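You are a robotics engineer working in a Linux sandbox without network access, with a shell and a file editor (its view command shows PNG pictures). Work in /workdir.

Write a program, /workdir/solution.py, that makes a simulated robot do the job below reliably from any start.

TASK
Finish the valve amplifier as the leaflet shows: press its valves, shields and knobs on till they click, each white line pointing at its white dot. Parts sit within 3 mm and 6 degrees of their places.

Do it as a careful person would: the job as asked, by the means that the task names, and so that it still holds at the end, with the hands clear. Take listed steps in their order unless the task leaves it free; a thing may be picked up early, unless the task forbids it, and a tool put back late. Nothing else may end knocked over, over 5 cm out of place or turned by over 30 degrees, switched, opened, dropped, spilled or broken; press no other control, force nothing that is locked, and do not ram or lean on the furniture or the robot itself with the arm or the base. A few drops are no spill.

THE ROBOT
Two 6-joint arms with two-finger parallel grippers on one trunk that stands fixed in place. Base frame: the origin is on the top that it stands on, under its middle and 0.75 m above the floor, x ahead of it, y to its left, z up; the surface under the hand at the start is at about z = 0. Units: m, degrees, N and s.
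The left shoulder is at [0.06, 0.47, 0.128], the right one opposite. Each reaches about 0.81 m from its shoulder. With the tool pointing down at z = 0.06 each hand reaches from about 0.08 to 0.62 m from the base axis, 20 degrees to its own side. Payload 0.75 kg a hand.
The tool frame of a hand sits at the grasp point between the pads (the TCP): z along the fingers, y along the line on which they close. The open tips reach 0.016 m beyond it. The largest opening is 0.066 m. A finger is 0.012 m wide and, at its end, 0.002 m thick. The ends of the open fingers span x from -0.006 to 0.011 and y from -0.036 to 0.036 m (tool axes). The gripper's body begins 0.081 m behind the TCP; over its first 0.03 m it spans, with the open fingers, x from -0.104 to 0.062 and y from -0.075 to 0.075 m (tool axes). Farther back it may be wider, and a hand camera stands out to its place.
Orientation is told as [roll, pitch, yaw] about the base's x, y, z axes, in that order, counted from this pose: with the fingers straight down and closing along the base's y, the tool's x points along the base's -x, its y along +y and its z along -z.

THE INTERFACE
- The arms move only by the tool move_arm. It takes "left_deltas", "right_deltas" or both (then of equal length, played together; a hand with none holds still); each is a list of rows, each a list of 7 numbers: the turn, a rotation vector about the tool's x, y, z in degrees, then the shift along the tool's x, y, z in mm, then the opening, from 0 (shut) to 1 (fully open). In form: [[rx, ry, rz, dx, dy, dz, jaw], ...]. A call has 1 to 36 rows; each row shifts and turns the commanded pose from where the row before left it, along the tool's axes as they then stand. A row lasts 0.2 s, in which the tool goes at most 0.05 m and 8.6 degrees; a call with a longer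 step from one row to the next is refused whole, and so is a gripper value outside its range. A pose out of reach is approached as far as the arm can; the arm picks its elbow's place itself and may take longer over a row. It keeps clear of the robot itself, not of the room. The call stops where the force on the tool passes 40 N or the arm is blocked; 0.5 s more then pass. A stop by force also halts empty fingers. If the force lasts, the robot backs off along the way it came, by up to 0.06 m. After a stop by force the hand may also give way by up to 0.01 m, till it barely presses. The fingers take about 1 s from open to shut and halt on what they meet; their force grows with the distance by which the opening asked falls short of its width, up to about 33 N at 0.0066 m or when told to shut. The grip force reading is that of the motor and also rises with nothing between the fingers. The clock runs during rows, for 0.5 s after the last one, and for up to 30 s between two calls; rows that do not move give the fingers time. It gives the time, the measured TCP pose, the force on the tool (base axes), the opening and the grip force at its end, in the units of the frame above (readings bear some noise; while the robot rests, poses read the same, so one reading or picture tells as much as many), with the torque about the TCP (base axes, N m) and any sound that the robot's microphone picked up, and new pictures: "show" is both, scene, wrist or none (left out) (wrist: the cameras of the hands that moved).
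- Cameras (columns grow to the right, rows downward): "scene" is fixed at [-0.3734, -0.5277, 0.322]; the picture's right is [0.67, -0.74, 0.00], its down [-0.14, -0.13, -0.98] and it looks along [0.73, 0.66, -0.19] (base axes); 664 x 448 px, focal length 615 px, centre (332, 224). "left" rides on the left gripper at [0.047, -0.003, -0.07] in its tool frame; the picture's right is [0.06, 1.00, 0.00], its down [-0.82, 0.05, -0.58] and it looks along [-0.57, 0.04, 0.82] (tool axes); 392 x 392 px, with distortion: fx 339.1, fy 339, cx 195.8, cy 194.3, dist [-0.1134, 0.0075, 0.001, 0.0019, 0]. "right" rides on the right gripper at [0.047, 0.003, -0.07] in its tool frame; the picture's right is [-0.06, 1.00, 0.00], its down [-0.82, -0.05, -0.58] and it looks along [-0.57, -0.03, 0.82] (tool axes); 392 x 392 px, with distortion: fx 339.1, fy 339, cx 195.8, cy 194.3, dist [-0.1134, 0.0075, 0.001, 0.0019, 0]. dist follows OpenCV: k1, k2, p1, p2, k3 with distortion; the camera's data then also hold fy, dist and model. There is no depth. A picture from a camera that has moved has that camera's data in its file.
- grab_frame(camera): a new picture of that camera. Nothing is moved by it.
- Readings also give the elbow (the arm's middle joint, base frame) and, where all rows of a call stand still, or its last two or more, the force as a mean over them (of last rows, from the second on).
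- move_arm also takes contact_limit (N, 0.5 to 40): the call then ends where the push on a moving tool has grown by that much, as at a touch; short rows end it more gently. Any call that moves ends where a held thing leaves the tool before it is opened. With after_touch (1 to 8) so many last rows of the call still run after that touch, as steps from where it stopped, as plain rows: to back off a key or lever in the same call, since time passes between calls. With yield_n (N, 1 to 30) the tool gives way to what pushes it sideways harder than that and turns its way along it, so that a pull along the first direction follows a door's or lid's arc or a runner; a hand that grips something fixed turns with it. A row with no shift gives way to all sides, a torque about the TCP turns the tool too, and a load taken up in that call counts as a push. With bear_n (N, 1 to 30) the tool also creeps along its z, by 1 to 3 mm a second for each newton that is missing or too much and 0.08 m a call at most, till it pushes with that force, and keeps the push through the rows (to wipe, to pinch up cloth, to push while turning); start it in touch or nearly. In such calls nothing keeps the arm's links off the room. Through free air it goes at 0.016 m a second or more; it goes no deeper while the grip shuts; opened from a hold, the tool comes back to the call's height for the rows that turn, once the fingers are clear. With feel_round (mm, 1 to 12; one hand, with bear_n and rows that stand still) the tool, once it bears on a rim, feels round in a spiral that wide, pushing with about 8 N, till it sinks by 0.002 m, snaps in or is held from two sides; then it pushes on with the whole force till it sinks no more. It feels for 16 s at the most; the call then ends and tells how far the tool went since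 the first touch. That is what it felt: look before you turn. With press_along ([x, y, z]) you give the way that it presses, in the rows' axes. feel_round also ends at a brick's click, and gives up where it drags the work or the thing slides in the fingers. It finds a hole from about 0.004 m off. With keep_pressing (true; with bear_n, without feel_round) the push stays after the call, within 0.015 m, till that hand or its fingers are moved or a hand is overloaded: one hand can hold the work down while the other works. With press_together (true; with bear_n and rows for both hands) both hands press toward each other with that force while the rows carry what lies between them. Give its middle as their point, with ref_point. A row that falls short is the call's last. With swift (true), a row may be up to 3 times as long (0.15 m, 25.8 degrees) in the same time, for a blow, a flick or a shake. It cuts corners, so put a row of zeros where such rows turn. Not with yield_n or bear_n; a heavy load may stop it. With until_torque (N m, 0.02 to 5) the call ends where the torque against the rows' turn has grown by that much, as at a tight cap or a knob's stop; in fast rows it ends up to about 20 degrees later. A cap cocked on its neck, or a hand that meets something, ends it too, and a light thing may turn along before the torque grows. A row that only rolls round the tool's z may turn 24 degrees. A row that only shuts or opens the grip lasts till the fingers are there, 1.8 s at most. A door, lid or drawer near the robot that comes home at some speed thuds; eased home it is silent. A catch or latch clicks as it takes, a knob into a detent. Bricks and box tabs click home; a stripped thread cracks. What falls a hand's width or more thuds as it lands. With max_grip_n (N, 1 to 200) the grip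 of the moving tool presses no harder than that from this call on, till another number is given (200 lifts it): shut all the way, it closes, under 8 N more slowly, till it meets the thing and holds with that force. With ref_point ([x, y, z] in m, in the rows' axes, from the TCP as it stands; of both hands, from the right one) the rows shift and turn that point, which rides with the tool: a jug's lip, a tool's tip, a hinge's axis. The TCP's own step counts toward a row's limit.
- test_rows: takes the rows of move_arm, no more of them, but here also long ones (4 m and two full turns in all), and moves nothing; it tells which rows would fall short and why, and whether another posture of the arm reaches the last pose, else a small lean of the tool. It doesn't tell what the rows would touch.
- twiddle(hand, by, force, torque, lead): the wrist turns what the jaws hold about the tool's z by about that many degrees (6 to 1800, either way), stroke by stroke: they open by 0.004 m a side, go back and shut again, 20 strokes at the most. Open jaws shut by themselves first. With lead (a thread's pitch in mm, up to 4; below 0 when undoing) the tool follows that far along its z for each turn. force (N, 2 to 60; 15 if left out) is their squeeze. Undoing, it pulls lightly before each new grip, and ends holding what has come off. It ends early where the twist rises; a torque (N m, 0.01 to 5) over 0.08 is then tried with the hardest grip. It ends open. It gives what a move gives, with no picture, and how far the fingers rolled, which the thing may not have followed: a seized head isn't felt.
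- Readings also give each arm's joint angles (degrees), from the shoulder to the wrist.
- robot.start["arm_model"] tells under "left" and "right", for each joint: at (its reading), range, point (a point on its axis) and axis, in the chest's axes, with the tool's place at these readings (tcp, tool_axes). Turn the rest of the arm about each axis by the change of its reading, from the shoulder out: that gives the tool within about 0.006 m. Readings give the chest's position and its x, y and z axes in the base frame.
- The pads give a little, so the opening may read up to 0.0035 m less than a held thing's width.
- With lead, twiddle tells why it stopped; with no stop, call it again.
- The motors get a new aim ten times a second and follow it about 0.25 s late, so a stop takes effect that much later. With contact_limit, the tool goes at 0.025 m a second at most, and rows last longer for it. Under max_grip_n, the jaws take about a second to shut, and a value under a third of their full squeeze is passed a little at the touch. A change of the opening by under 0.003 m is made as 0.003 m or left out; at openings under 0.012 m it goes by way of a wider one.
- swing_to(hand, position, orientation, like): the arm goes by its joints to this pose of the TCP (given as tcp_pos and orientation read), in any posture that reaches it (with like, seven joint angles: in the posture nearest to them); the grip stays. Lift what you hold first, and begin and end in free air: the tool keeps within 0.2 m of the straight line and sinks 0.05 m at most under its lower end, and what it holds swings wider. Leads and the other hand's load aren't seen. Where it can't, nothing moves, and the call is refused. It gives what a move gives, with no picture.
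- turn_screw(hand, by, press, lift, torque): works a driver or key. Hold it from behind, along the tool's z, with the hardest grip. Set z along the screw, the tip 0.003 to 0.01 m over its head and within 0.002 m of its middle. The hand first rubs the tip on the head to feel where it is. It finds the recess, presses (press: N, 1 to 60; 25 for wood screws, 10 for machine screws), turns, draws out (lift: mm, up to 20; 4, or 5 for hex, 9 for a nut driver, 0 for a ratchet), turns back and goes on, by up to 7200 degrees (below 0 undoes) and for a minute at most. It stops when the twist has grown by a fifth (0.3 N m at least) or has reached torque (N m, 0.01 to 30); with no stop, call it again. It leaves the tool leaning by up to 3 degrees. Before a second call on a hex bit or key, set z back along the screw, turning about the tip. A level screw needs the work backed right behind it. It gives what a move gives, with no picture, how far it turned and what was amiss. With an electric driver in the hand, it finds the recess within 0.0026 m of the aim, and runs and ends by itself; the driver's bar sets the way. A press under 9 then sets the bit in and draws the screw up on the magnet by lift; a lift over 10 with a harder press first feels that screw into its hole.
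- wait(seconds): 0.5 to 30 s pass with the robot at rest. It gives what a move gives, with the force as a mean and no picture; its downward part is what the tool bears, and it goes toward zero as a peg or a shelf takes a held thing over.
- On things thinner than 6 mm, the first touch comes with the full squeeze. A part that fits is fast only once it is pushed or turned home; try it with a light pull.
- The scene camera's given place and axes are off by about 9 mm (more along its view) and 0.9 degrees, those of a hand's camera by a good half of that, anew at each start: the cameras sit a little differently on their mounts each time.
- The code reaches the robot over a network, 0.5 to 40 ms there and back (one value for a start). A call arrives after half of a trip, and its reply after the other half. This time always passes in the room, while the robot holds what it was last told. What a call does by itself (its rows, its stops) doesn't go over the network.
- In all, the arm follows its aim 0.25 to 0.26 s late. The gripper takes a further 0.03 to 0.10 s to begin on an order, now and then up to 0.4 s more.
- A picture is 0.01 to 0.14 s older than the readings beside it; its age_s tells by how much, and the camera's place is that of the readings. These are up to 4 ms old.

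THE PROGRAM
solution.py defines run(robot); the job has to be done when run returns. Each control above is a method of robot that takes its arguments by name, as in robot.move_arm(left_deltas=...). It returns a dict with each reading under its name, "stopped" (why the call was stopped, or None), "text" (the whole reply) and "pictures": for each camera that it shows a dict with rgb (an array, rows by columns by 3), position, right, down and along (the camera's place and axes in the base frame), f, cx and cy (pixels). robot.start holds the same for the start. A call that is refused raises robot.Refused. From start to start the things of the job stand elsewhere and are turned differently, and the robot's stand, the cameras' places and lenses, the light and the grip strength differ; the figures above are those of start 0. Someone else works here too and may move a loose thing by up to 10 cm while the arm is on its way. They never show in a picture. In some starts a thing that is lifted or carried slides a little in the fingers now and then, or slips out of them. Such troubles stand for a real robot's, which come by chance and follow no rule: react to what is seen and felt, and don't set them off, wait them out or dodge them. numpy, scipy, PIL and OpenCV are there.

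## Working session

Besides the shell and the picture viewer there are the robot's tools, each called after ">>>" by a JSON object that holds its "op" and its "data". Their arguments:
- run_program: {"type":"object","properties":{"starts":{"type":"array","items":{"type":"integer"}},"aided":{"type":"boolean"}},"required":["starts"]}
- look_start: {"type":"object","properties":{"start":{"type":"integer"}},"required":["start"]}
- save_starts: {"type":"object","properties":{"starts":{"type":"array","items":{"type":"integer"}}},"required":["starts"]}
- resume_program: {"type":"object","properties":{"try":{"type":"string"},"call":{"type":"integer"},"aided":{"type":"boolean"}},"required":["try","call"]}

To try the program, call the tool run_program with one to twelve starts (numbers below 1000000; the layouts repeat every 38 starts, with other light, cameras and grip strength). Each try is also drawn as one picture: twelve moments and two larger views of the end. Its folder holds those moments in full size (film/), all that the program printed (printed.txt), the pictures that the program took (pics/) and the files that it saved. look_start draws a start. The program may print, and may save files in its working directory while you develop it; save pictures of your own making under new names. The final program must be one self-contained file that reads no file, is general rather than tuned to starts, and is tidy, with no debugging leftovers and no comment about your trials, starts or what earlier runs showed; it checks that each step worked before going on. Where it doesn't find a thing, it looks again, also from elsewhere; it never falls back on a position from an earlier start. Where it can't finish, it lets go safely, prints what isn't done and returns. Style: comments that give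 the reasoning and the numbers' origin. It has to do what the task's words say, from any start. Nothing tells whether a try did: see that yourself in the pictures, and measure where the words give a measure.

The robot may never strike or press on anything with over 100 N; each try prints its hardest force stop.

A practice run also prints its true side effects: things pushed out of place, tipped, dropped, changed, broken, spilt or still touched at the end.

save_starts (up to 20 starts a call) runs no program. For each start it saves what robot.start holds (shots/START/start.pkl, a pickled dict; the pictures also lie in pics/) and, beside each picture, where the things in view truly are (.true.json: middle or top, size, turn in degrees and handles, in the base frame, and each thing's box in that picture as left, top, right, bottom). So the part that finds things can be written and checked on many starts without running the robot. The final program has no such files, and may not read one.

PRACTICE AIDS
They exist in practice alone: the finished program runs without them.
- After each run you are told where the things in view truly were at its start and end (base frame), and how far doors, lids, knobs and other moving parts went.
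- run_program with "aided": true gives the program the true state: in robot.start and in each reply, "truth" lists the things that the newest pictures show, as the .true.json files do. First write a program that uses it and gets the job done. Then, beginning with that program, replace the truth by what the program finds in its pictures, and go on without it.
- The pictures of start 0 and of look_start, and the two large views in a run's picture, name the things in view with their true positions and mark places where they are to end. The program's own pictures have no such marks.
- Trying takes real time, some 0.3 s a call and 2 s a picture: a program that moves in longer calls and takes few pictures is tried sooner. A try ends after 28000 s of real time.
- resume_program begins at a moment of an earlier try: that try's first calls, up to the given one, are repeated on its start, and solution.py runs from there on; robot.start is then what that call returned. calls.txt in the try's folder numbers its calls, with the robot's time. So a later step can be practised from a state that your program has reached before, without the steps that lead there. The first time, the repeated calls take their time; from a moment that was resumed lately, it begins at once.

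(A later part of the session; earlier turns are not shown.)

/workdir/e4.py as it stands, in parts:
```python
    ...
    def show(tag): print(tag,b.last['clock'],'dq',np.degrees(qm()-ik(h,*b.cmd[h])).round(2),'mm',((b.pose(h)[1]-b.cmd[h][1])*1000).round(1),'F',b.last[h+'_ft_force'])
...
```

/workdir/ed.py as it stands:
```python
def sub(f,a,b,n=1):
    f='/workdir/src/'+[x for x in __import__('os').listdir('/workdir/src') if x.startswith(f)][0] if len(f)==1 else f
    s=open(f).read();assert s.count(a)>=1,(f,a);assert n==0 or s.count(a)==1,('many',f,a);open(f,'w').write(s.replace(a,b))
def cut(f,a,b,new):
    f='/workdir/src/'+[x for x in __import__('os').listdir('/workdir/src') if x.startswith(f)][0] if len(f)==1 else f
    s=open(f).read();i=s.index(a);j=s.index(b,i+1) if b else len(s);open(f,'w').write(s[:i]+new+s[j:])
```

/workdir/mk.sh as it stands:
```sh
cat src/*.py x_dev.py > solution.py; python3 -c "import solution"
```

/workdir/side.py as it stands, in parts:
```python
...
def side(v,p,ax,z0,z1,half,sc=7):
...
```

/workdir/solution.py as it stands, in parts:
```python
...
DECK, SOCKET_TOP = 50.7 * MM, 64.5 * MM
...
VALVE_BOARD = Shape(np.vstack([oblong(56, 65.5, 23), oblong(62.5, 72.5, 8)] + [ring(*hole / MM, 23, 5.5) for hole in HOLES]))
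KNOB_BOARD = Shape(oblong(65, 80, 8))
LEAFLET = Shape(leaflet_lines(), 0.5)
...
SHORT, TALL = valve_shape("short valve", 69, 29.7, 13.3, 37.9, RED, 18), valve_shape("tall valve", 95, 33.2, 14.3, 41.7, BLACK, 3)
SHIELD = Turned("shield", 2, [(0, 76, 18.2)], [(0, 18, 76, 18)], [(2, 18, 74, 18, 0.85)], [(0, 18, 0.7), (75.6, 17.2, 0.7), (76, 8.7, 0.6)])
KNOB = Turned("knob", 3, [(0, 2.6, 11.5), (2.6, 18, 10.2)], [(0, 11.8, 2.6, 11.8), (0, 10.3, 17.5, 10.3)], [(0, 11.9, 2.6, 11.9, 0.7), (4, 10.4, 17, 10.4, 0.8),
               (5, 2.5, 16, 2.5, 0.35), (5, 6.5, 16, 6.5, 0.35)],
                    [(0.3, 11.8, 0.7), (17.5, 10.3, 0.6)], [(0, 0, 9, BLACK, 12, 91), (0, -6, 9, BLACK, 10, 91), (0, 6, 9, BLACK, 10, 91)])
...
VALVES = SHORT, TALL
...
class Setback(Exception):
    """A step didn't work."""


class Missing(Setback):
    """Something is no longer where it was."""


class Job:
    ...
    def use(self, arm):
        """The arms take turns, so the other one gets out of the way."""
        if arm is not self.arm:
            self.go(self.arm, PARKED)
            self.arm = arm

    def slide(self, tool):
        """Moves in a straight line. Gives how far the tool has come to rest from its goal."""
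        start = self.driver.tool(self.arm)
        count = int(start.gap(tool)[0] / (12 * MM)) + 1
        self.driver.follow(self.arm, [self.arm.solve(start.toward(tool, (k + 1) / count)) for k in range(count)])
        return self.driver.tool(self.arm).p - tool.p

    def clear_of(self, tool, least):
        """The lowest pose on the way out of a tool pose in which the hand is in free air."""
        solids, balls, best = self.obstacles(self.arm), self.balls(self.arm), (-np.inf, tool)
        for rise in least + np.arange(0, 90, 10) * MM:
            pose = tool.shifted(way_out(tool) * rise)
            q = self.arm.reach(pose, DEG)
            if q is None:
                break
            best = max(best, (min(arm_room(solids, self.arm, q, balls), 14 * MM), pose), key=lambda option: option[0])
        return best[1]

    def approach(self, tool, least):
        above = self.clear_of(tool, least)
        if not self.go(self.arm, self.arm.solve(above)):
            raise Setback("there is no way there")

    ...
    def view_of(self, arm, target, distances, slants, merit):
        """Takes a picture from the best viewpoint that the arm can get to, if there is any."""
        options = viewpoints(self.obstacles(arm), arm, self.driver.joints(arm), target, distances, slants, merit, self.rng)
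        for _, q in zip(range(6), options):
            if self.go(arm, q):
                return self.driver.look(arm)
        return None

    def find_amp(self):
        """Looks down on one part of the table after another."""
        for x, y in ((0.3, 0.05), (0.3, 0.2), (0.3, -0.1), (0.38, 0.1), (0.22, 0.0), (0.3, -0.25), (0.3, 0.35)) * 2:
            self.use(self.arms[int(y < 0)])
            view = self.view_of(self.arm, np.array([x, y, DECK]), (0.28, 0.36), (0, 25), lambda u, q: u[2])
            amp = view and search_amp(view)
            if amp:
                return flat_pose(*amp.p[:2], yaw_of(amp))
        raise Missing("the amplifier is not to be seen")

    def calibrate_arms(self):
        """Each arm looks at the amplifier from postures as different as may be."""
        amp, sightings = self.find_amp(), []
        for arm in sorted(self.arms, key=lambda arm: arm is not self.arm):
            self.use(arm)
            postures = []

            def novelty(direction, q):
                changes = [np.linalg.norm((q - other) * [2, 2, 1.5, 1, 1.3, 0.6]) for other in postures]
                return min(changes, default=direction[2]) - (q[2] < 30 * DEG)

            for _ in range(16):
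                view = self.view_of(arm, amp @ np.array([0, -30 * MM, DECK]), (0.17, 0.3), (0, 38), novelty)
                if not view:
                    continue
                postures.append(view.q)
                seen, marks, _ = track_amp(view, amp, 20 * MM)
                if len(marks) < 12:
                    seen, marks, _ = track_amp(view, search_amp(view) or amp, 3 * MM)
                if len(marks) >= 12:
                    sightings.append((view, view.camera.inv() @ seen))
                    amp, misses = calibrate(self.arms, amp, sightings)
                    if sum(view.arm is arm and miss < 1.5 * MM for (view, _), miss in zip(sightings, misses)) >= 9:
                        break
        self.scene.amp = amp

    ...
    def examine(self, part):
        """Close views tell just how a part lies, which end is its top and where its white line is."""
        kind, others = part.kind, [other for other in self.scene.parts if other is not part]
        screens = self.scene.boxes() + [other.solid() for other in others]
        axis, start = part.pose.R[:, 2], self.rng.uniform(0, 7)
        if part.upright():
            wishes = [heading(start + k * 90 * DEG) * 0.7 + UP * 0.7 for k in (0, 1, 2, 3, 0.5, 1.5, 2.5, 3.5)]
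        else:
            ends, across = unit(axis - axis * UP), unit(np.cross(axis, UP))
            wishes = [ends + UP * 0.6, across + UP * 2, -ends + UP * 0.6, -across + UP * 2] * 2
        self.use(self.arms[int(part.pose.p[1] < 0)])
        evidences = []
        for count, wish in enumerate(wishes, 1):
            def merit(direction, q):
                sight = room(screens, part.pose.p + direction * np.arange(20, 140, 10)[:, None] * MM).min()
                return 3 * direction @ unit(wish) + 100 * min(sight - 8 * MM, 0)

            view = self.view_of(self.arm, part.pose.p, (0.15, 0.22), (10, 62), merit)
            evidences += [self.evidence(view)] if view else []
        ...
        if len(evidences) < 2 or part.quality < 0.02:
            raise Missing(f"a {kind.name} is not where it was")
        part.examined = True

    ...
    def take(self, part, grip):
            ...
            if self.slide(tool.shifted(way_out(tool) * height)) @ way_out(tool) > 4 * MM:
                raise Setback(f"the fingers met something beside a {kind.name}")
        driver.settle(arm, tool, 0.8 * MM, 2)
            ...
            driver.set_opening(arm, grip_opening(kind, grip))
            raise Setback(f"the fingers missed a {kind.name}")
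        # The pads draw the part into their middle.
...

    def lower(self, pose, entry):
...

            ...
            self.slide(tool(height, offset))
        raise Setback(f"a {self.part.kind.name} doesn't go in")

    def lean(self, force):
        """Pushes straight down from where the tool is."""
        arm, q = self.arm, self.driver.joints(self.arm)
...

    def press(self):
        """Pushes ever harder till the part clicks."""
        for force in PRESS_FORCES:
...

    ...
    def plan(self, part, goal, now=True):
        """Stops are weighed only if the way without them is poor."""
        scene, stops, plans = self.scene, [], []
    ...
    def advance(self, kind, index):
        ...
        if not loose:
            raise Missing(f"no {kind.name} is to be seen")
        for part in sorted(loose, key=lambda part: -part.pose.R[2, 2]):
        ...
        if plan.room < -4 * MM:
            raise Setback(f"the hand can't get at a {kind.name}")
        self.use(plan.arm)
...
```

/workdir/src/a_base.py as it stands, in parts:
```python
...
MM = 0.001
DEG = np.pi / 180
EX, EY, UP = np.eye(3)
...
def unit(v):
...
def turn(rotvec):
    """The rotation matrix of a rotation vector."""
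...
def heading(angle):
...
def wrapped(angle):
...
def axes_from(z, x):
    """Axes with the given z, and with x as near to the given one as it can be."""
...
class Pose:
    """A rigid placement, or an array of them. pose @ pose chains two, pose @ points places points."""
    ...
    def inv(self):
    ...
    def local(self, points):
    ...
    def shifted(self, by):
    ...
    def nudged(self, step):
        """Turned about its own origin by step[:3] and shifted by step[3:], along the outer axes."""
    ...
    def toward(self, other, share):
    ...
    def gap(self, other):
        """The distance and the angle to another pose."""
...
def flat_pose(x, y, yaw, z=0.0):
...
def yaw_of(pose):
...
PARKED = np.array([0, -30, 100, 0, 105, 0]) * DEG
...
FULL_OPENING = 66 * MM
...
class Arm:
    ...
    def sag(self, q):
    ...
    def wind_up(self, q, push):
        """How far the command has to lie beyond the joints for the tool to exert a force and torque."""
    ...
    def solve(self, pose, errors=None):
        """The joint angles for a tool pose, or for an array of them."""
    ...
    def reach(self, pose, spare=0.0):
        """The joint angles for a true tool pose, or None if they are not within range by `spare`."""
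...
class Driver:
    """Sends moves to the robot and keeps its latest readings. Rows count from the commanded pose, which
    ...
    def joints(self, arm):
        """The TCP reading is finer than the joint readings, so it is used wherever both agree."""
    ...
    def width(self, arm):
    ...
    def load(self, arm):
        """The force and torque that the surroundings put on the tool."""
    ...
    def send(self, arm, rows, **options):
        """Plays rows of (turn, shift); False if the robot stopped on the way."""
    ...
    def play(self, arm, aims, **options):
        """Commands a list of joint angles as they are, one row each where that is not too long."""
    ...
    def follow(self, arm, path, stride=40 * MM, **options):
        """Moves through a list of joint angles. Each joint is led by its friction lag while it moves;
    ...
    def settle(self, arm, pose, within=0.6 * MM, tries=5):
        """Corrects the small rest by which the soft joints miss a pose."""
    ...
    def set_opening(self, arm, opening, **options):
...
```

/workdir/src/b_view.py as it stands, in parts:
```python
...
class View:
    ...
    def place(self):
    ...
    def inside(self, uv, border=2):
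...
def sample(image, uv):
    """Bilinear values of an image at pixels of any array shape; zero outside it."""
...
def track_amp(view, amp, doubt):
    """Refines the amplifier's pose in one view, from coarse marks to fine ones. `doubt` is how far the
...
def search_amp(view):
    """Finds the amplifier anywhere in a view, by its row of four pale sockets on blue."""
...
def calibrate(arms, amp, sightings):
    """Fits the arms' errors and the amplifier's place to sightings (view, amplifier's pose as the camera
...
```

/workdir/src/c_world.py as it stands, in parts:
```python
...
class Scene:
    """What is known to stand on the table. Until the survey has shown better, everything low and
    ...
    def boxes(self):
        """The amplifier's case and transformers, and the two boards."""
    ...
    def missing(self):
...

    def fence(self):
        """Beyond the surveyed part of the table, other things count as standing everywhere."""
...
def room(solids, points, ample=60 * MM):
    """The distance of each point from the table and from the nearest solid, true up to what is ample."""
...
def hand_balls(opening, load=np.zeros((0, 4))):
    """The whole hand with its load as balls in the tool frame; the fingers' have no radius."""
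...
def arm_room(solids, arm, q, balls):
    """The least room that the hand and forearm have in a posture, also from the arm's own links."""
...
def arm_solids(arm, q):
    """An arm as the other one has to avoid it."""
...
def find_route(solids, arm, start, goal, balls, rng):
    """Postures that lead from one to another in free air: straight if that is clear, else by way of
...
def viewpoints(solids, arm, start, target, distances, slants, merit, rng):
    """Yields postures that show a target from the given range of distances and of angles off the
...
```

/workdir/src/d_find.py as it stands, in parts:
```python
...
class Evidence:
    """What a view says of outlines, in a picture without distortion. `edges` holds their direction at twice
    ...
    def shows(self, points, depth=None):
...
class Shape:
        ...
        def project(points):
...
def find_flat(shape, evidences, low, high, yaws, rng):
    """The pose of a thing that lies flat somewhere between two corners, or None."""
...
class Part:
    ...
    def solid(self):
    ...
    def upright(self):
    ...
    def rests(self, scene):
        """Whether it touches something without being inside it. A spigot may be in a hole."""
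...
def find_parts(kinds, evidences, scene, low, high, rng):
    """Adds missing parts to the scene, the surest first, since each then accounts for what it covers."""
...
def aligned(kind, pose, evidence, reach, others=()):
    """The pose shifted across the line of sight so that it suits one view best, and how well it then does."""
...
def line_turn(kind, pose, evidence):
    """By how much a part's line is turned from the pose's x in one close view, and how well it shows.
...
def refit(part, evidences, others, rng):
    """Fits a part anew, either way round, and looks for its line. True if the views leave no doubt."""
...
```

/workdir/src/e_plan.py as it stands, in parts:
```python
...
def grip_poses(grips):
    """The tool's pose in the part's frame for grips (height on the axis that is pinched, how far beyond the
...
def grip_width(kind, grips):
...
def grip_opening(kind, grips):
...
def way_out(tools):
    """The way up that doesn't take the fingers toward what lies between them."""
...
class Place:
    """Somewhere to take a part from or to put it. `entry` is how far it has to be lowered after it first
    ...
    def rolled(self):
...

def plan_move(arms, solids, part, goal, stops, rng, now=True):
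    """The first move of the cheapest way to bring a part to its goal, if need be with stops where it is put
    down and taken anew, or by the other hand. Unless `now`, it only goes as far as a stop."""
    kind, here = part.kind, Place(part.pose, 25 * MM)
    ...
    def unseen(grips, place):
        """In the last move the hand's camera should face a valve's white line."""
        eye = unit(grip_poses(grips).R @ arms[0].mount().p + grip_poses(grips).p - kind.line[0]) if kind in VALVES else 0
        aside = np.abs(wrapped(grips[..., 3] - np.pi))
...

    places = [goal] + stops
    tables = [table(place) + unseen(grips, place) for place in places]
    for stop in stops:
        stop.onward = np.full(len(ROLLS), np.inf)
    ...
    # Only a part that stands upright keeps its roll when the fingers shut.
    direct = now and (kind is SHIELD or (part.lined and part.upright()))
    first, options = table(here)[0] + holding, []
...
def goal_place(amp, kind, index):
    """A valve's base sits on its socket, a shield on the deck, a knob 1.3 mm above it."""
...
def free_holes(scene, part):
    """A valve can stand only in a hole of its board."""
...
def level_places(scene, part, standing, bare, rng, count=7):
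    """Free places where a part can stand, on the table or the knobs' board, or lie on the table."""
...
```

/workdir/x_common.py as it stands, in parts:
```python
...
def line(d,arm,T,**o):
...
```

```bash
cd /workdir; python3 - <<'E'
from ed import *
cut('e','''        eye = unit(grip_poses(grips).R''','''

    places = [goal]''','''        aside, over = np.abs(wrapped(grips[..., 3] - np.pi)) / (30 * DEG), np.maximum(grips[..., 2], 0) / (7 * DEG)
        return (place.final and kind in VALVES) * np.minimum(aside ** 2 + over ** 2, 8)''')
E
cat > src/f_job.py <<'E'


# --------------------------------------------------------------------------- the job

# The leaflet's steps. Of the two shields the inner one goes first, while it has room on one side.
STEPS = [(SHORT, 0), (SHORT, 1), (TALL, 2), (TALL, 3), (SHIELD, 1), (SHIELD, 0), (KNOB, 0), (KNOB, 1), (KNOB, 2)]
MOVES_FOR_A_PART = 10
# A spigot or a shaft finds its hole from 1.5 mm off, so tries 2 mm apart leave no gap.
SEARCH = [0 * EX] + [heading(k * 60 * DEG) * 2 * MM for k in (0, 2, 4, 1, 3, 5)] + [
    heading(k * 30 * DEG) * 3.8 * MM for k in range(12)]
# Push fits go home under 30 N at most; at 40 N the robot stops by itself.
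PRESS_FORCES = (16, 21, 26, 30, 33, 36)
# The quality of a fit is about 0.25 where a part is, and under 0.05 where there is none.
LIKELY, CERTAIN = 0.07, 0.13


class Setback(Exception):
    """A step didn't work."""


class Missing(Setback):
    """Something is no longer where it was."""


class Job:
    def __init__(self, robot):
        self.driver = Driver(robot)
        self.arms = list(self.driver.arms.values())
        self.scene = Scene(self.arms)
        self.rng = np.random.default_rng(0)
        self.overview, self.to_do = [], list(STEPS)
        # The arm at work, the part in its hand and that part's pose in the tool frame.
        self.arm, self.part, self.held = self.arms[0], None, None

    # ------------------------------------------------------------------ moving

    def obstacles(self, arm):
        other, = (other for other in self.arms if other is not arm)
        return self.scene.solids(self.part) + arm_solids(other, self.driver.joints(other))

    def balls(self, arm):
        if self.part is None:
            return hand_balls(arm.opening)
        skin = self.held @ self.part.kind.skin[::3]
        return hand_balls(arm.opening, np.c_[skin, np.zeros(len(skin))])

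    def go(self, arm, q):
        """Moves through free air; False if it didn't get there."""
        route = find_route(self.obstacles(arm), arm, self.driver.joints(arm), q, self.balls(arm), self.rng)
        return bool(route) and self.driver.follow(arm, route)

    def use(self, arm):
        """The arms take turns, so the other one gets out of the way."""
        if arm is not self.arm:
            self.go(self.arm, PARKED)
            self.arm = arm

    def use_nearer(self, point):
        self.use(min(self.arms, key=lambda arm: np.linalg.norm(arm.shoulder - point) - 0.05 * (arm is self.arm)))

    def slide(self, tool):
        """Moves in a straight line. Gives how far the tool has come to rest from its goal."""
        start = self.driver.tool(self.arm)
        count = int(start.gap(tool)[0] / (12 * MM)) + 1
        self.driver.follow(self.arm, [self.arm.solve(start.toward(tool, (k + 1) / count)) for k in range(count)])
        return self.driver.tool(self.arm).p - tool.p

    def sink(self, tool, slack):
        """Moves down to a pose. Friction may hold the arm back once; if it stays behind twice, it has met
        something. Gives how far it stays behind."""
        behind = self.slide(tool) @ way_out(tool)
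        return behind if behind < slack else self.slide(tool) @ way_out(tool)

    def clear_of(self, tool, least):
        """The lowest pose on the way out of a tool pose in which the hand is in free air."""
        solids, balls, best = self.obstacles(self.arm), self.balls(self.arm), (-np.inf, tool)
        for rise in least + np.arange(0, 90, 10) * MM:
            pose = tool.shifted(way_out(tool) * rise)
            q = self.arm.reach(pose, DEG)
            if q is None:
                break
            best = max(best, (min(arm_room(solids, self.arm, q, balls), 14 * MM), pose), key=lambda option: option[0])
        return best[1]

    def approach(self, tool, least):
        if not self.go(self.arm, self.arm.solve(self.clear_of(tool, least))):
            raise Setback("there is no way there")

    def withdraw(self, least=20 * MM):
        self.slide(self.clear_of(self.driver.tool(self.arm), least))

    # ------------------------------------------------------------------ looking

    def evidences(self, views):
        return [Evidence(view, self.scene.boxes()) for view in views]

    def others(self, part):
        return [other for other in self.scene.parts if other is not part]

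    def view_of(self, target, distances, slants, merit):
        """Takes a picture from the best viewpoint that the arm can get to, if there is any."""
        arm = self.arm
        options = viewpoints(self.obstacles(arm), arm, self.driver.joints(arm), target, distances, slants, merit, self.rng)
        for _, q in zip(range(6), options):
            if self.go(arm, q):
                return self.driver.look(arm)
        return None

    def views_of(self, target, count, distances=(0.28, 0.34)):
        """Pictures from above and from sides as different as may be."""
        views = []

        def novelty(directions, _):
            sides = [unit(view.camera.p - target) for view in views]
            return np.min([np.linalg.norm(directions - side, axis=1) for side in sides], 0) if views else 4 * directions[:, 2]

        for _ in range(count):
            views += filter(None, [self.view_of(target, distances, (0, 35), novelty)])
        return views

    def find_amp(self, places):
        """Looks down on one place after another."""
        for x, y in places:
            if not self.part:
                self.use_nearer([x, y, 0])
            for view in self.views_of(np.array([x, y, DECK]), 1):
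                amp = search_amp(view)
                if amp:
                    return flat_pose(*amp.p[:2], yaw_of(amp))
        raise Missing("the amplifier is not to be seen")

    def calibrate_arms(self):
        """Each arm looks at the amplifier from postures as different as may be."""
        amp = self.find_amp([(0.3, 0.05), (0.3, 0.2), (0.3, -0.1), (0.38, 0.1), (0.22, 0), (0.3, -0.25), (0.3, 0.35)] * 2)
        sightings = []
        for arm in sorted(self.arms, key=lambda arm: arm is not self.arm):
            self.use(arm)
            tried = []

            def novelty(directions, postures):
                changes = [np.linalg.norm((postures - q) * [2, 2, 1.5, 1, 1.3, 0.6], axis=1) for q in tried]
                return (np.min(changes, 0) if tried else directions[:, 2]) - (postures[:, 2] < 30 * DEG)

            for _ in range(16):
                view = self.view_of(amp @ np.array([0, -30 * MM, DECK]), (0.17, 0.3), (0, 38), novelty)
                if not view:
                    continue
                tried.append(view.q)
                seen, marks, _ = track_amp(view, amp, 20 * MM)
                if len(marks) < 12:
                    seen, marks, _ = track_amp(view, search_amp(view) or amp, 3 * MM)
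                if len(marks) >= 12:
                    sightings.append((view, view.camera.inv() @ seen))
                    amp, misses = calibrate(self.arms, amp, sightings)
                    if sum(view.arm is arm and miss < 1.5 * MM for (view, _), miss in zip(sightings, misses)) >= 9:
                        break
        self.scene.amp = amp

    def survey(self):
        """Finds the boards, the leaflet and the parts that are still loose. The valves belong on the left,
        the other parts on the right."""
        scene, rng, y, views = self.scene, self.rng, self.scene.amp.p[1], {}
        for arm in sorted(self.arms, key=lambda arm: arm is not self.arm):
            self.use(arm)
            views[arm.side] = [view for x, out in ((0.2, 0.17), (0.4, 0.17), (0.42, 0.35), (0.2, 0.35))
                               for view in self.views_of(np.array([x, y + np.sign(arm.shoulder[1]) * out, 20 * MM]), 4)]
        left, right = views["left"], views["right"]
        self.overview = left + right
        scene.leaflet = scene.leaflet or find_flat(LEAFLET, self.evidences(left[4:8] + right[4:8]),
                                                   (0.48, y - 0.22), (0.68, y + 0.22), (-2, -1.15), rng)
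        scene.valve_board = scene.knob_board = None
        scene.valve_board = find_flat(VALVE_BOARD, self.evidences(left[:8]), (0.12, y + 0.1), (0.48, y + 0.4), (0, np.pi), rng)
        scene.knob_board = find_flat(KNOB_BOARD, self.evidences(right[:8]), (0.12, y - 0.4), (0.48, y - 0.1), (0, np.pi), rng)
        scene.parts = [part for part in scene.parts if part.fitted]
        scene.fence()
        self.gather(VALVES, left, (0.08, y + 0.05, 0), (0.54, y + 0.45, 8 * MM))
        self.gather((SHIELD, KNOB), right, (0.08, y - 0.42, 0), (0.54, y - 0.05, 8 * MM))

    def gather(self, kinds, views, low, high):
        """Adds what the views show of missing parts; faint ones have to pass a closer look."""
        known = len(self.scene.parts)
        if set(kinds) & set(self.scene.missing()):
            find_parts(kinds, self.evidences(views), self.scene, low, high, self.rng)
        self.scene.fence()
        for part in self.scene.parts[known:]:
            if part.quality < CERTAIN:
                self.examine(part)

    def search(self, kind, near):
        """Looks closely at one patch of the table after another for a part that the survey didn't show.
        It may also have fallen on the foam or the amplifier."""
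        patches = [np.array([x, self.scene.amp.p[1] + y, 0]) for x in (0.17, 0.31, 0.45) for y in np.arange(-3, 4) * 0.15]
        for patch in sorted(patches, key=lambda patch: np.linalg.norm(patch - near)):
            if kind in self.scene.missing():
                self.use_nearer(patch)
                views = self.views_of(patch + UP * 30 * MM, 6, (0.21, 0.27))
                self.gather([kind], views, patch - [0.11, 0.11, 0], patch + [0.11, 0.11, DECK])

    def bare(self, points):
        """Whether the table at these points has its usual colour in most views, so that nothing lies there."""
        votes = np.zeros((2, len(points)))
        for view in self.overview:
            uv = view.project(points)
            tint = np.log(sample(view.rgb, uv) + 20.0) - np.log(np.median(view.rgb[::8, ::8], (0, 1)) + 20)
            plain = np.linalg.norm(tint - tint.mean(-1, keepdims=True), axis=-1) < 0.25
            votes += view.inside(uv) * np.array([plain, ~plain])
        return np.all(votes[0] > votes[1])

    def examine(self, part):
        """Close views tell just how a part lies, which end is its top and where its white line is.
        If they don't show it, it is struck from the scene."""
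        others = self.others(part)
        screens = self.scene.boxes() + [other.solid() for other in others]
        axis, start = part.pose.R[:, 2], self.rng.uniform(0, 7)
        if part.upright():
            wishes = [heading(start + k * 90 * DEG) + UP for k in (0, 1, 2, 3, 0.5, 1.5, 2.5, 3.5)]
        else:
            ends, across = unit(axis - axis * UP), unit(np.cross(axis, UP))
            wishes = [ends + UP * 0.6, across + UP * 2, -ends + UP * 0.6, -across + UP * 2] * 2
        self.use_nearer(part.pose.p)
        evidences, part.quality = [], 0
        for count, wish in enumerate(wishes, 1):
            def merit(directions, _):
                sight = room(screens, part.pose.p + np.arange(20, 140, 10)[:, None, None] * MM * directions, 8 * MM)
                return 3 * directions @ unit(wish) + 100 * np.minimum(sight.min(0) - 8 * MM, 0)

            evidences += self.evidences(filter(None, [self.view_of(part.pose.p, (0.15, 0.22), (10, 62), merit)]))
            if count >= 4 and len(evidences) >= 2:
                if refit(part, evidences, others, self.rng) and part.quality > CERTAIN or part.quality < LIKELY / 2:
                    break
        if part.quality < LIKELY or not part.rests(self.scene):
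            self.scene.parts.remove(part)
        return part in self.scene.parts

    # ------------------------------------------------------------------ handling

    def take(self, part, grip):
        driver, arm, kind, pose = self.driver, self.arm, part.kind, part.pose
        tool = pose @ grip_poses(grip)
        driver.set_opening(arm, grip_opening(kind, grip))
        self.approach(tool, 25 * MM)
        quality = aligned(kind, pose, *self.evidences([driver.look(arm)]), 1.5 * MM, self.others(part))[1]
        self.note("pre", quality)
        if quality < LIKELY:
            if not self.examine(part) or part.pose.gap(pose)[0] > 2 * MM:
                raise Setback(f"a {kind.name} has been moved")
            self.use(arm)
            self.approach(tool, 25 * MM)
        height = (driver.tool(arm).p - tool.p) @ way_out(tool)
        driver.settle(arm, tool.shifted(way_out(tool) * height), 1 * MM, 2)
        for height in (20 * MM, 10 * MM, 2 * MM):
            if self.sink(tool.shifted(way_out(tool) * height), 3 * MM) > 3 * MM:
                raise Setback(f"the fingers met something beside a {kind.name}")
        driver.settle(arm, tool, 0.8 * MM, 3)
        driver.set_opening(arm, 0)
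        if abs(driver.width(arm) + 1.5 * MM - grip_width(kind, grip)) > 4 * MM:
            driver.set_opening(arm, grip_opening(kind, grip))
            raise Setback(f"the fingers missed a {kind.name}")
        # The pads draw the part into their middle.
        held = driver.tool(arm).inv() @ pose
        self.part, self.held = part, Pose(axes_from(held.R[:, 2] * [1, 0, 1], held.R[:, 0]), held.p * [1, 0, 1])
        self.withdraw(25 * MM)

    def check_hold(self):
        if self.driver.width(self.arm) < 4 * MM:
            part, self.part = self.part, None
            self.scene.parts.remove(part)
            raise Missing(f"a {part.kind.name} has slipped out")

    def straighten(self, pose, entered):
        """Turns the part in the hand till its white line points at the dot. Once it has entered, its middle is
        that of the socket, which the same picture shows."""
        for _ in range(4):
            view = self.driver.look(self.arm)
            self.check_hold()
            at = view.tool @ self.held
            if entered:
                at.p[:2] = (track_amp(view, self.scene.amp, 1 * MM)[0] @ self.scene.amp.local(pose.p))[:2]
            angle, contrast = line_turn(self.part.kind, at, Evidence(view, []))
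            self.note("line", view, angle, contrast)
            if contrast > 0.25:
                self.held = self.held @ Pose(turn(UP * angle))
            miss = wrapped(yaw_of(pose) - yaw_of(view.tool @ self.held))
            if abs(miss) < (1.2 if entered else 4) * DEG:
                return
            self.slide((view.tool @ self.held).nudged(np.r_[UP * miss, 0, 0, 0]) @ self.held.inv())

    def lower(self, pose, entry):
        """Lowers the part into or onto something, to just short of its seat. Where it stays behind it has met
        a rim, and is tried anew a little to one side."""
        def tool(height, offset):
            return pose.shifted(UP * height + offset) @ self.held.inv()

        height = entry + 4 * MM
        for offset in SEARCH:
            self.driver.settle(self.arm, tool(height, offset))
            while True:
                aim = max(height - 9 * MM, 2 * MM)
                height = aim + self.sink(tool(aim, offset), 3 * MM)
                self.note("low", aim, height, offset)
                self.check_hold()
                if height < 5.5 * MM:
                    return
                if height > aim + 3 * MM:
                    break
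            height += 3 * MM if height > entry - 2.5 * MM or entry > 20 * MM else entry + 3 * MM - height
            self.slide(tool(height, offset))
        raise Setback(f"a {self.part.kind.name} doesn't go in")

    def lean(self, force):
        """Pushes straight down from where the tool is."""
        arm, q = self.arm, self.driver.joints(self.arm)
        self.driver.play(arm, [q + arm.sag(q) + arm.trim + arm.wind_up(q, np.r_[-UP * force, 0, 0, 0])] * 4)

    def press(self):
        """Pushes ever harder till the part clicks."""
        for force in PRESS_FORCES:
            if "snap" not in self.driver.heard:
                self.lean(force)
                self.note("press", force)
        return "snap" in self.driver.heard

    def put(self, place, opening):
        driver, arm, part = self.driver, self.arm, self.part
        costs, _ = place.costs([arm], self.scene.solids(part), place.rolled() @ self.held.inv(), opening)
        pose = place.rolled()[np.argmin(costs[0] + place.onward)]
        self.check_hold()
        self.approach(pose @ self.held.inv(), place.entry + 8 * MM)
        self.check_hold()
        self.slide(pose.shifted(UP * (place.entry + 10 * MM)) @ self.held.inv())
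        lined = place.final and part.kind is not SHIELD
        if lined:
            self.straighten(pose, False)
        driver.heard = ""
        if place.entry:
            self.lower(pose, place.entry)
        else:
            driver.settle(arm, pose.shifted(UP * 5 * MM) @ self.held.inv())
            self.slide(pose.shifted(UP * -1.5 * MM) @ self.held.inv())
        if lined:
            self.lean(0)
            self.straighten(pose, True)
        if place.final:
            part.fitted = self.press()
            if not part.fitted:
                raise Setback(f"a {part.kind.name} doesn't click")
        self.release(pose, opening)

    def release(self, pose, opening):
        # Let go under load, the soft arm would jump.
        self.lean(0)
        self.part.pose, self.part.lined, self.part = pose, False, None
        self.driver.set_opening(self.arm, opening)
        self.withdraw()

    def put_back(self):
        """After a setback, the part in the hand goes back to where it was taken from."""
        part, opening = self.part, self.driver.width(self.arm) + 10 * MM
        origin = Place(part.pose, 13 * MM * (part.kind in VALVES and part.upright()))
        origin.onward[1:] = np.inf
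        try:
            self.withdraw(25 * MM)
            self.put(origin, opening)
        except Setback:
            if self.part:
                self.slide(self.driver.tool(self.arm).shifted(UP * -3 * MM))
                self.release(self.driver.tool(self.arm) @ self.held, opening)

    # ------------------------------------------------------------------ deciding

    def plan(self, part, goal):
        """Stops are weighed only if the way without them is poor."""
        scene, stops = self.scene, []
        for level in range(3):
            if level == 1:
                stops = free_holes(scene, part) if part.kind in VALVES else level_places(scene, part, True, self.bare, self.rng)
            elif level == 2:
                stops += level_places(scene, part, False, self.bare, self.rng)
            plan = plan_move(self.arms, scene.solids(part), part, goal, stops, self.rng)
            if plan.cost < 5.5 + level * 4:
                break
        return plan

    def choose(self, kind, goal):
        """The first move toward a goal, for the first part that proves easy to get at."""
        plans = []
        for part in sorted(self.scene.loose(kind), key=lambda part: -part.pose.R[2, 2]):
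            if not self.examine(part):
                raise Missing(f"a {kind.name} is not where it was")
            plans.append(self.plan(part, goal))
            self.note("plan", plans[-1])
            if plans[-1].room > 2 * MM:
                break
        return min(plans, key=lambda plan: plan.cost)

    def advance(self, kind, index):
        """Makes one move toward fitting a part. True once it is fitted."""
        if not self.scene.loose(kind):
            board = self.scene.valve_board if kind in VALVES else self.scene.knob_board
            self.search(kind, (board or self.scene.amp).p)
        if not self.scene.loose(kind):
            raise Missing(f"no {kind.name} is to be seen")
        plan = self.choose(kind, goal_place(self.scene.amp, kind, index))
        if plan.room < -4 * MM:
            raise Setback(f"the hand can't get at a {kind.name}")
        self.use(plan.arm)
        self.take(plan.part, plan.grip)
        self.put(plan.place, grip_opening(kind, plan.grip))
        self.driver.set_opening(self.arm, FULL_OPENING)
        return plan.part.fitted

    def recover(self, setback):
        print(f"Setback: {setback}.")
        self.note("SETBACK", setback)
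        if self.part:
            self.put_back()
        else:
            self.withdraw()
        self.driver.set_opening(self.arm, FULL_OPENING)
        if isinstance(setback, Missing):
            self.survey()

    def fit_part(self, kind, index):
        for _ in range(MOVES_FOR_A_PART):
            try:
                if self.advance(kind, index):
                    return True
            except Setback as setback:
                self.recover(setback)
        return False

    def note(self, *things):  # DEV
        pass  # DEV

    def work(self):
        for arm in self.arms:
            self.go(arm, PARKED)
        self.calibrate_arms()
        self.survey()
        while self.to_do and self.fit_part(*self.to_do[0]):
            self.to_do.pop(0)
        self.go(self.arm, PARKED)


def run(robot):
    Job(robot).work()
E
python3 - <<'E'
from ed import *
sub('c','''    def fence(self):''','''    def loose(self, kind):
        return [part for part in self.parts if part.kind is kind and not part.fitted]

    def fence(self):''')
sub('e','def plan_move(arms, solids, part, goal, stops, rng, now=True):','def plan_move(arms, solids, part, goal, stops, rng):')
sub('e',''' or by the other hand. Unless `now`, it only goes as far as a stop."""''',''' or by the other hand."""''')
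sub('e','direct = now and (kind is SHIELD or (part.lined and part.upright()))','direct = kind is SHIELD or (part.lined and part.upright())')
E
cat > x_dev.py <<'E'


import sys,pickle,time,traceback,resource
np.set_printoptions(precision=2,suppress=True,linewidth=200)
NAMES={'short valve':'short valve','tall valve':'tall valve','shield':'valve shield','knob':'pointer knob'}
class Dev(Job):
    def __init__(s,robot):
        super().__init__(robot);s.V=[];s.L=[];s.T={};s.G=None;s.tag='cal';s.t0=time.process_time();s.truth=[];s.acc=[];s.nset=0
        look=s.driver.look
        def mylook(arm):
            v=look(arm);v.n=len(s.V);s.truth=s.driver.reply.get('truth',[])
            for t in s.truth:
                if t['name']=='valve amplifier': s.T['amp']=t
            s.V.append(dict(side=v.arm.side,q=v.q,width=v.width,tag=s.tag,t=s.driver.reply['clock'],truth=[t for t in s.truth if t['name'] in NAMES.values() or 'board' in t['name'] or t['name']=='valve amplifier'],part=s.part and s.part.kind.name,held=s.part and (s.held.R,s.held.p),
                 parts=[(p.kind.name,p.pose.R,p.pose.p) for p in s.scene.parts],
                 pic=dict(jpg=cv2.imencode('.jpg',v.rgb,[1,97,cv2.IMWRITE_JPEG_SAMPLING_FACTOR,cv2.IMWRITE_JPEG_SAMPLING_FACTOR_444])[1],f=v.focal[0],fy=v.focal[1],cx=v.centre[0],cy=v.centre[1],dist=v.dist)))
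            return v
        s.driver.look=mylook;s.M=[];follow=s.driver.follow;s.f=open('log.txt','w')
        def myfollow(arm,path,**o):
            q0=s.driver.joints(arm);t0=s.driver.reply['clock'];ok=follow(arm,path,**o)
            s.M.append(dict(side=arm.side,q0=q0,path=np.array(path),trim=arm.trim.copy(),q1=s.driver.joints(arm),ok=ok,t0=t0,t1=s.driver.reply['clock'],who=sys._getframe(1).f_code.co_name,who2=sys._getframe(2).f_code.co_name,F=s.driver.load(arm),held=s.part is not None,w=s.driver.width(arm)))
            if not ok: s.P('  STOP',s.M[-1]['who'],s.M[-1]['who2'],s.driver.reply['stopped'],s.driver.reply['text'][:150].replace('\n',' '),(s.driver.joints(arm)/DEG).round())
            return ok
        s.driver.follow=myfollow;send=s.driver.send
        def mysend(*a,**o):
            r=send(*a,**o);h=s.driver.reply.get('heard')
            if h and str(h)!='snap' and 'snap' not in str(h): s.P('  HEARD',h)
            return r
        s.driver.send=mysend
    def P(s,*a): print('%4.0f %3d'%(s.driver.reply['clock'],len(s.V)),*a,flush=True,file=s.f)
    def cmp(s,kind,pose,line=True):
        T=[t for t in s.truth if t['name']==NAMES[kind.name]]
        if not T or s.G is None: return ''
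        t=min(T,key=lambda t:np.linalg.norm(s.G@np.array(t['centre'])-pose.p));o='e%.1f,%.1f,%.1f t%.0f/%d'%(*((pose.p-s.G@np.array(t['centre']))/MM),np.arccos(pose.R[2,2].clip(-1,1))/DEG,t['tilt'])
        if line and t['tilt']<15 and kind is not SHIELD: o+=' y%.1f'%(wrapped(yaw_of(pose)-yaw_of(s.G)-(t['yaw']-(135 if kind is KNOB else 90))*DEG)/DEG)
        return o
    def hl(s,tag):
        s.tag=tag;v=s.driver.look(s.arm);return '[%s w%.1f %s]'%(tag,v.width/MM,s.cmp(s.part.kind,v.tool@s.held))
    def calibrate_arms(s):
        super().calibrate_arms();t=s.T.get('amp');s.P('cal',s.scene.amp.p,'cpu %.0f'%(time.process_time()-s.t0))
        if t: s.G=s.scene.amp@flat_pose(*t['centre'][:2],t['yaw']*DEG).inv()
    def survey(s):
        s.tag='survey';super().survey();sc=s.scene;s.P('survey',[int(bool(x)) for x in(sc.leaflet,sc.valve_board,sc.knob_board)],' '.join('%s%.0f:%.2f'%(p.kind.name[:3],np.arccos(p.pose.R[2,2].clip(-1,1))/DEG,p.quality) for p in sc.parts if not p.fitted),'MISSING' if sc.missing() else '','cpu %.0f'%(time.process_time()-s.t0))
    def search(s,*a):
        s.tag='search';s.P('search');super().search(*a);s.P('searched',[k.name for k in s.scene.missing()])
    def examine(s,part):
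        tag=s.tag;s.tag='examine';n=len(s.V);r=super().examine(part);s.tag=tag
        s.P('examine',part.kind.name,(part.pose.p/MM).round(),'n',len(s.V)-n,'q%.2f f%.0f'%(part.quality,getattr(part,'margin',0)),'l%.2f'%part.line[1] if getattr(part,'line',None) else '',s.cmp(part.kind,part.pose),'' if r else 'GONE');return r
    def press(s):
        r=super().press();s.acc.append(s.hl('pressed'));return r
    def withdraw(s,*a):
        if s.part: s.acc.append(s.hl('closed'))
        super().withdraw(*a)
        if s.part: s.acc.append(s.hl('lifted'))
    def take(s,part,grip):
        s.tag='pre';s.acc=[]
        try: super().take(part,grip)
        finally: s.P('  ',' '.join(s.acc))
    def lower(s,*a):
        if s.tag!='line': s.acc.append(s.hl('hover'))
        super().lower(*a)
    def straighten(s,*a):
        s.tag='line';super().straighten(*a)
    def release(s,*a):
        if s.tag!='pressed': s.acc.append(s.hl('down'))
        super().release(*a)
    def put(s,place,opening):
        part=s.part;s.acc=[];s.tag='put'
        try: super().put(place,opening)
        finally: s.P('  ',' '.join(s.acc));s.acc=[]
        s.tag='after';s.driver.look(s.arm);s.P('  put',s.cmp(part.kind,part.pose,place.final),'FITTED' if part.fitted else '')
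    def note(s,w,*a):
        if w=='plan':
            p=a[0];g=p.grip
            s.P('plan',p.part.kind.name,'NONE' if g is None else '%s c%.1f r%.1f h%.0f b%.0f p%.0f roll%.0f g%.1f > %s %s'%(p.arm.side,p.cost,p.room/MM,(g[0]+p.part.kind.length/2)/MM,g[1]/MM,g[2]/DEG,g[3]/DEG,g[4]/MM,'GOAL' if p.place.final else 'UP' if p.place.pose.R[2,2]>.9 else 'LIE',(p.place.pose.p/MM).round()),'cpu %.0f'%(time.process_time()-s.t0))
        elif w=='pre': s.acc.append('pre%.2f'%a[0])
        elif w=='low': s.acc.append('%.0f:%.1f'%(a[0]/MM,a[1]/MM))
        elif w=='press': s.acc.append('F%d:%.0f'%(a[0],s.driver.load(s.arm)[2]))
        elif w=='line': s.acc.append('[L%.1f c%.2f %s]'%(a[1]/DEG,a[2],s.cmp(s.part.kind,a[0].tool@s.held)))
        else:
            s.P(w,*a);s.nset+=1
            if s.nset>7: raise RuntimeError('too many setbacks')
    def dump(s):
        sc=s.scene;f=lambda p:p and (p.R,p.p)
        pickle.dump(dict(arms={a.side:dict(a.__dict__,command=None,nominal_mount=f(a.nominal_mount)) for a in s.arms},amp=f(sc.amp),G=f(s.G),V=s.V,M=s.M,flats=[f(p) for p in(sc.valve_board,sc.knob_board,sc.leaflet)]),open('log.pkl','wb'))
def run(robot):
    j=Dev(robot)
    try: j.work()
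    except Exception: j.P(traceback.format_exc()[-700:])
    j.dump();print('END fitted',sum(p.fitted for p in j.scene.parts),'cpu %.0f'%(time.process_time()-j.t0),'MB',resource.getrusage(0).ru_maxrss//1024)
E
sh mk.sh; cat o0.txt; df -h /workdir | tail -1; du -sh runs
```

```text
1 9+43s  3 1 0 ta0.24 sh0.22 sh0.19 ta0.14 sh0.22 kn0.36 sh0.25 kn0.27 kn!!(3,109,88)0.16
/dev/vda        252G  3.3G   78G   5% /
1.8G	runs
```

```bash
cd /workdir; python3 - <<'E'
from ed import *
sub('f','''        if not self.scene.loose(kind):
            board = self.scene.valve_board if kind in VALVES else self.scene.knob_board
            self.search(kind, (board or self.scene.amp).p)
''','')
sub('f','''(0.54, y - 0.05, 8 * MM))
''','''(0.54, y - 0.05, 8 * MM))
        for kind in scene.missing():
            self.search(kind, np.array([0.3, y + (0.18 if kind in VALVES else -0.18), 0]))
''')
sub('f','''            if not self.examine(part) or part.pose.gap(pose)[0] > 2 * MM:
                raise''','''            if not self.examine(part):
                raise Missing(f"a {kind.name} is not where it was")
            if part.pose.gap(pose)[0] > 2 * MM:
                raise''')
E
sh mk.sh; sleep 240; cat o0.txt
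```

```text
1 9+43s  3 1 0 ta0.24 sh0.22 sh0.19 ta0.14 sh0.22 kn0.36 sh0.25 kn0.27 kn!!(3,109,88)0.16
0 9+36s  2 2 2 sh0.26 ta0.26 sh0.17 ta0.13 sh0.22 sh0.25 kn0.31 kn0.30 kn0.20
14 9+31s  2 1 1 ta0.20 ta0.20 sh0.14 sh0.11 sh0.34 sh0.29 kn0.36 kn0.30 kn0.21
19 4+29s  1 1 0 sh0.28 ta0.24 sh0.21 ta0.09 sh0.32 sh0.41 kn0.37 kn0.33 kn0.21
20 8+31s  2 1 1 ta0.17 sh0.23 sh0.10 ta0.07 sh0.25 sh0.29 kn0.35 kn0.31 kn0.31
5 7+33s  2 0 1 ta0.14 ta0.16 sh0.20 sh0.12 sh0.29 sh0.24 kn0.26 kn0.25 kn0.22
9 7+31s  3 1 1 sh0.30 ta0.19 sh0.17 ta0.09 sh0.37 sh0.27 kn0.22 kn0.30 kn0.19
```

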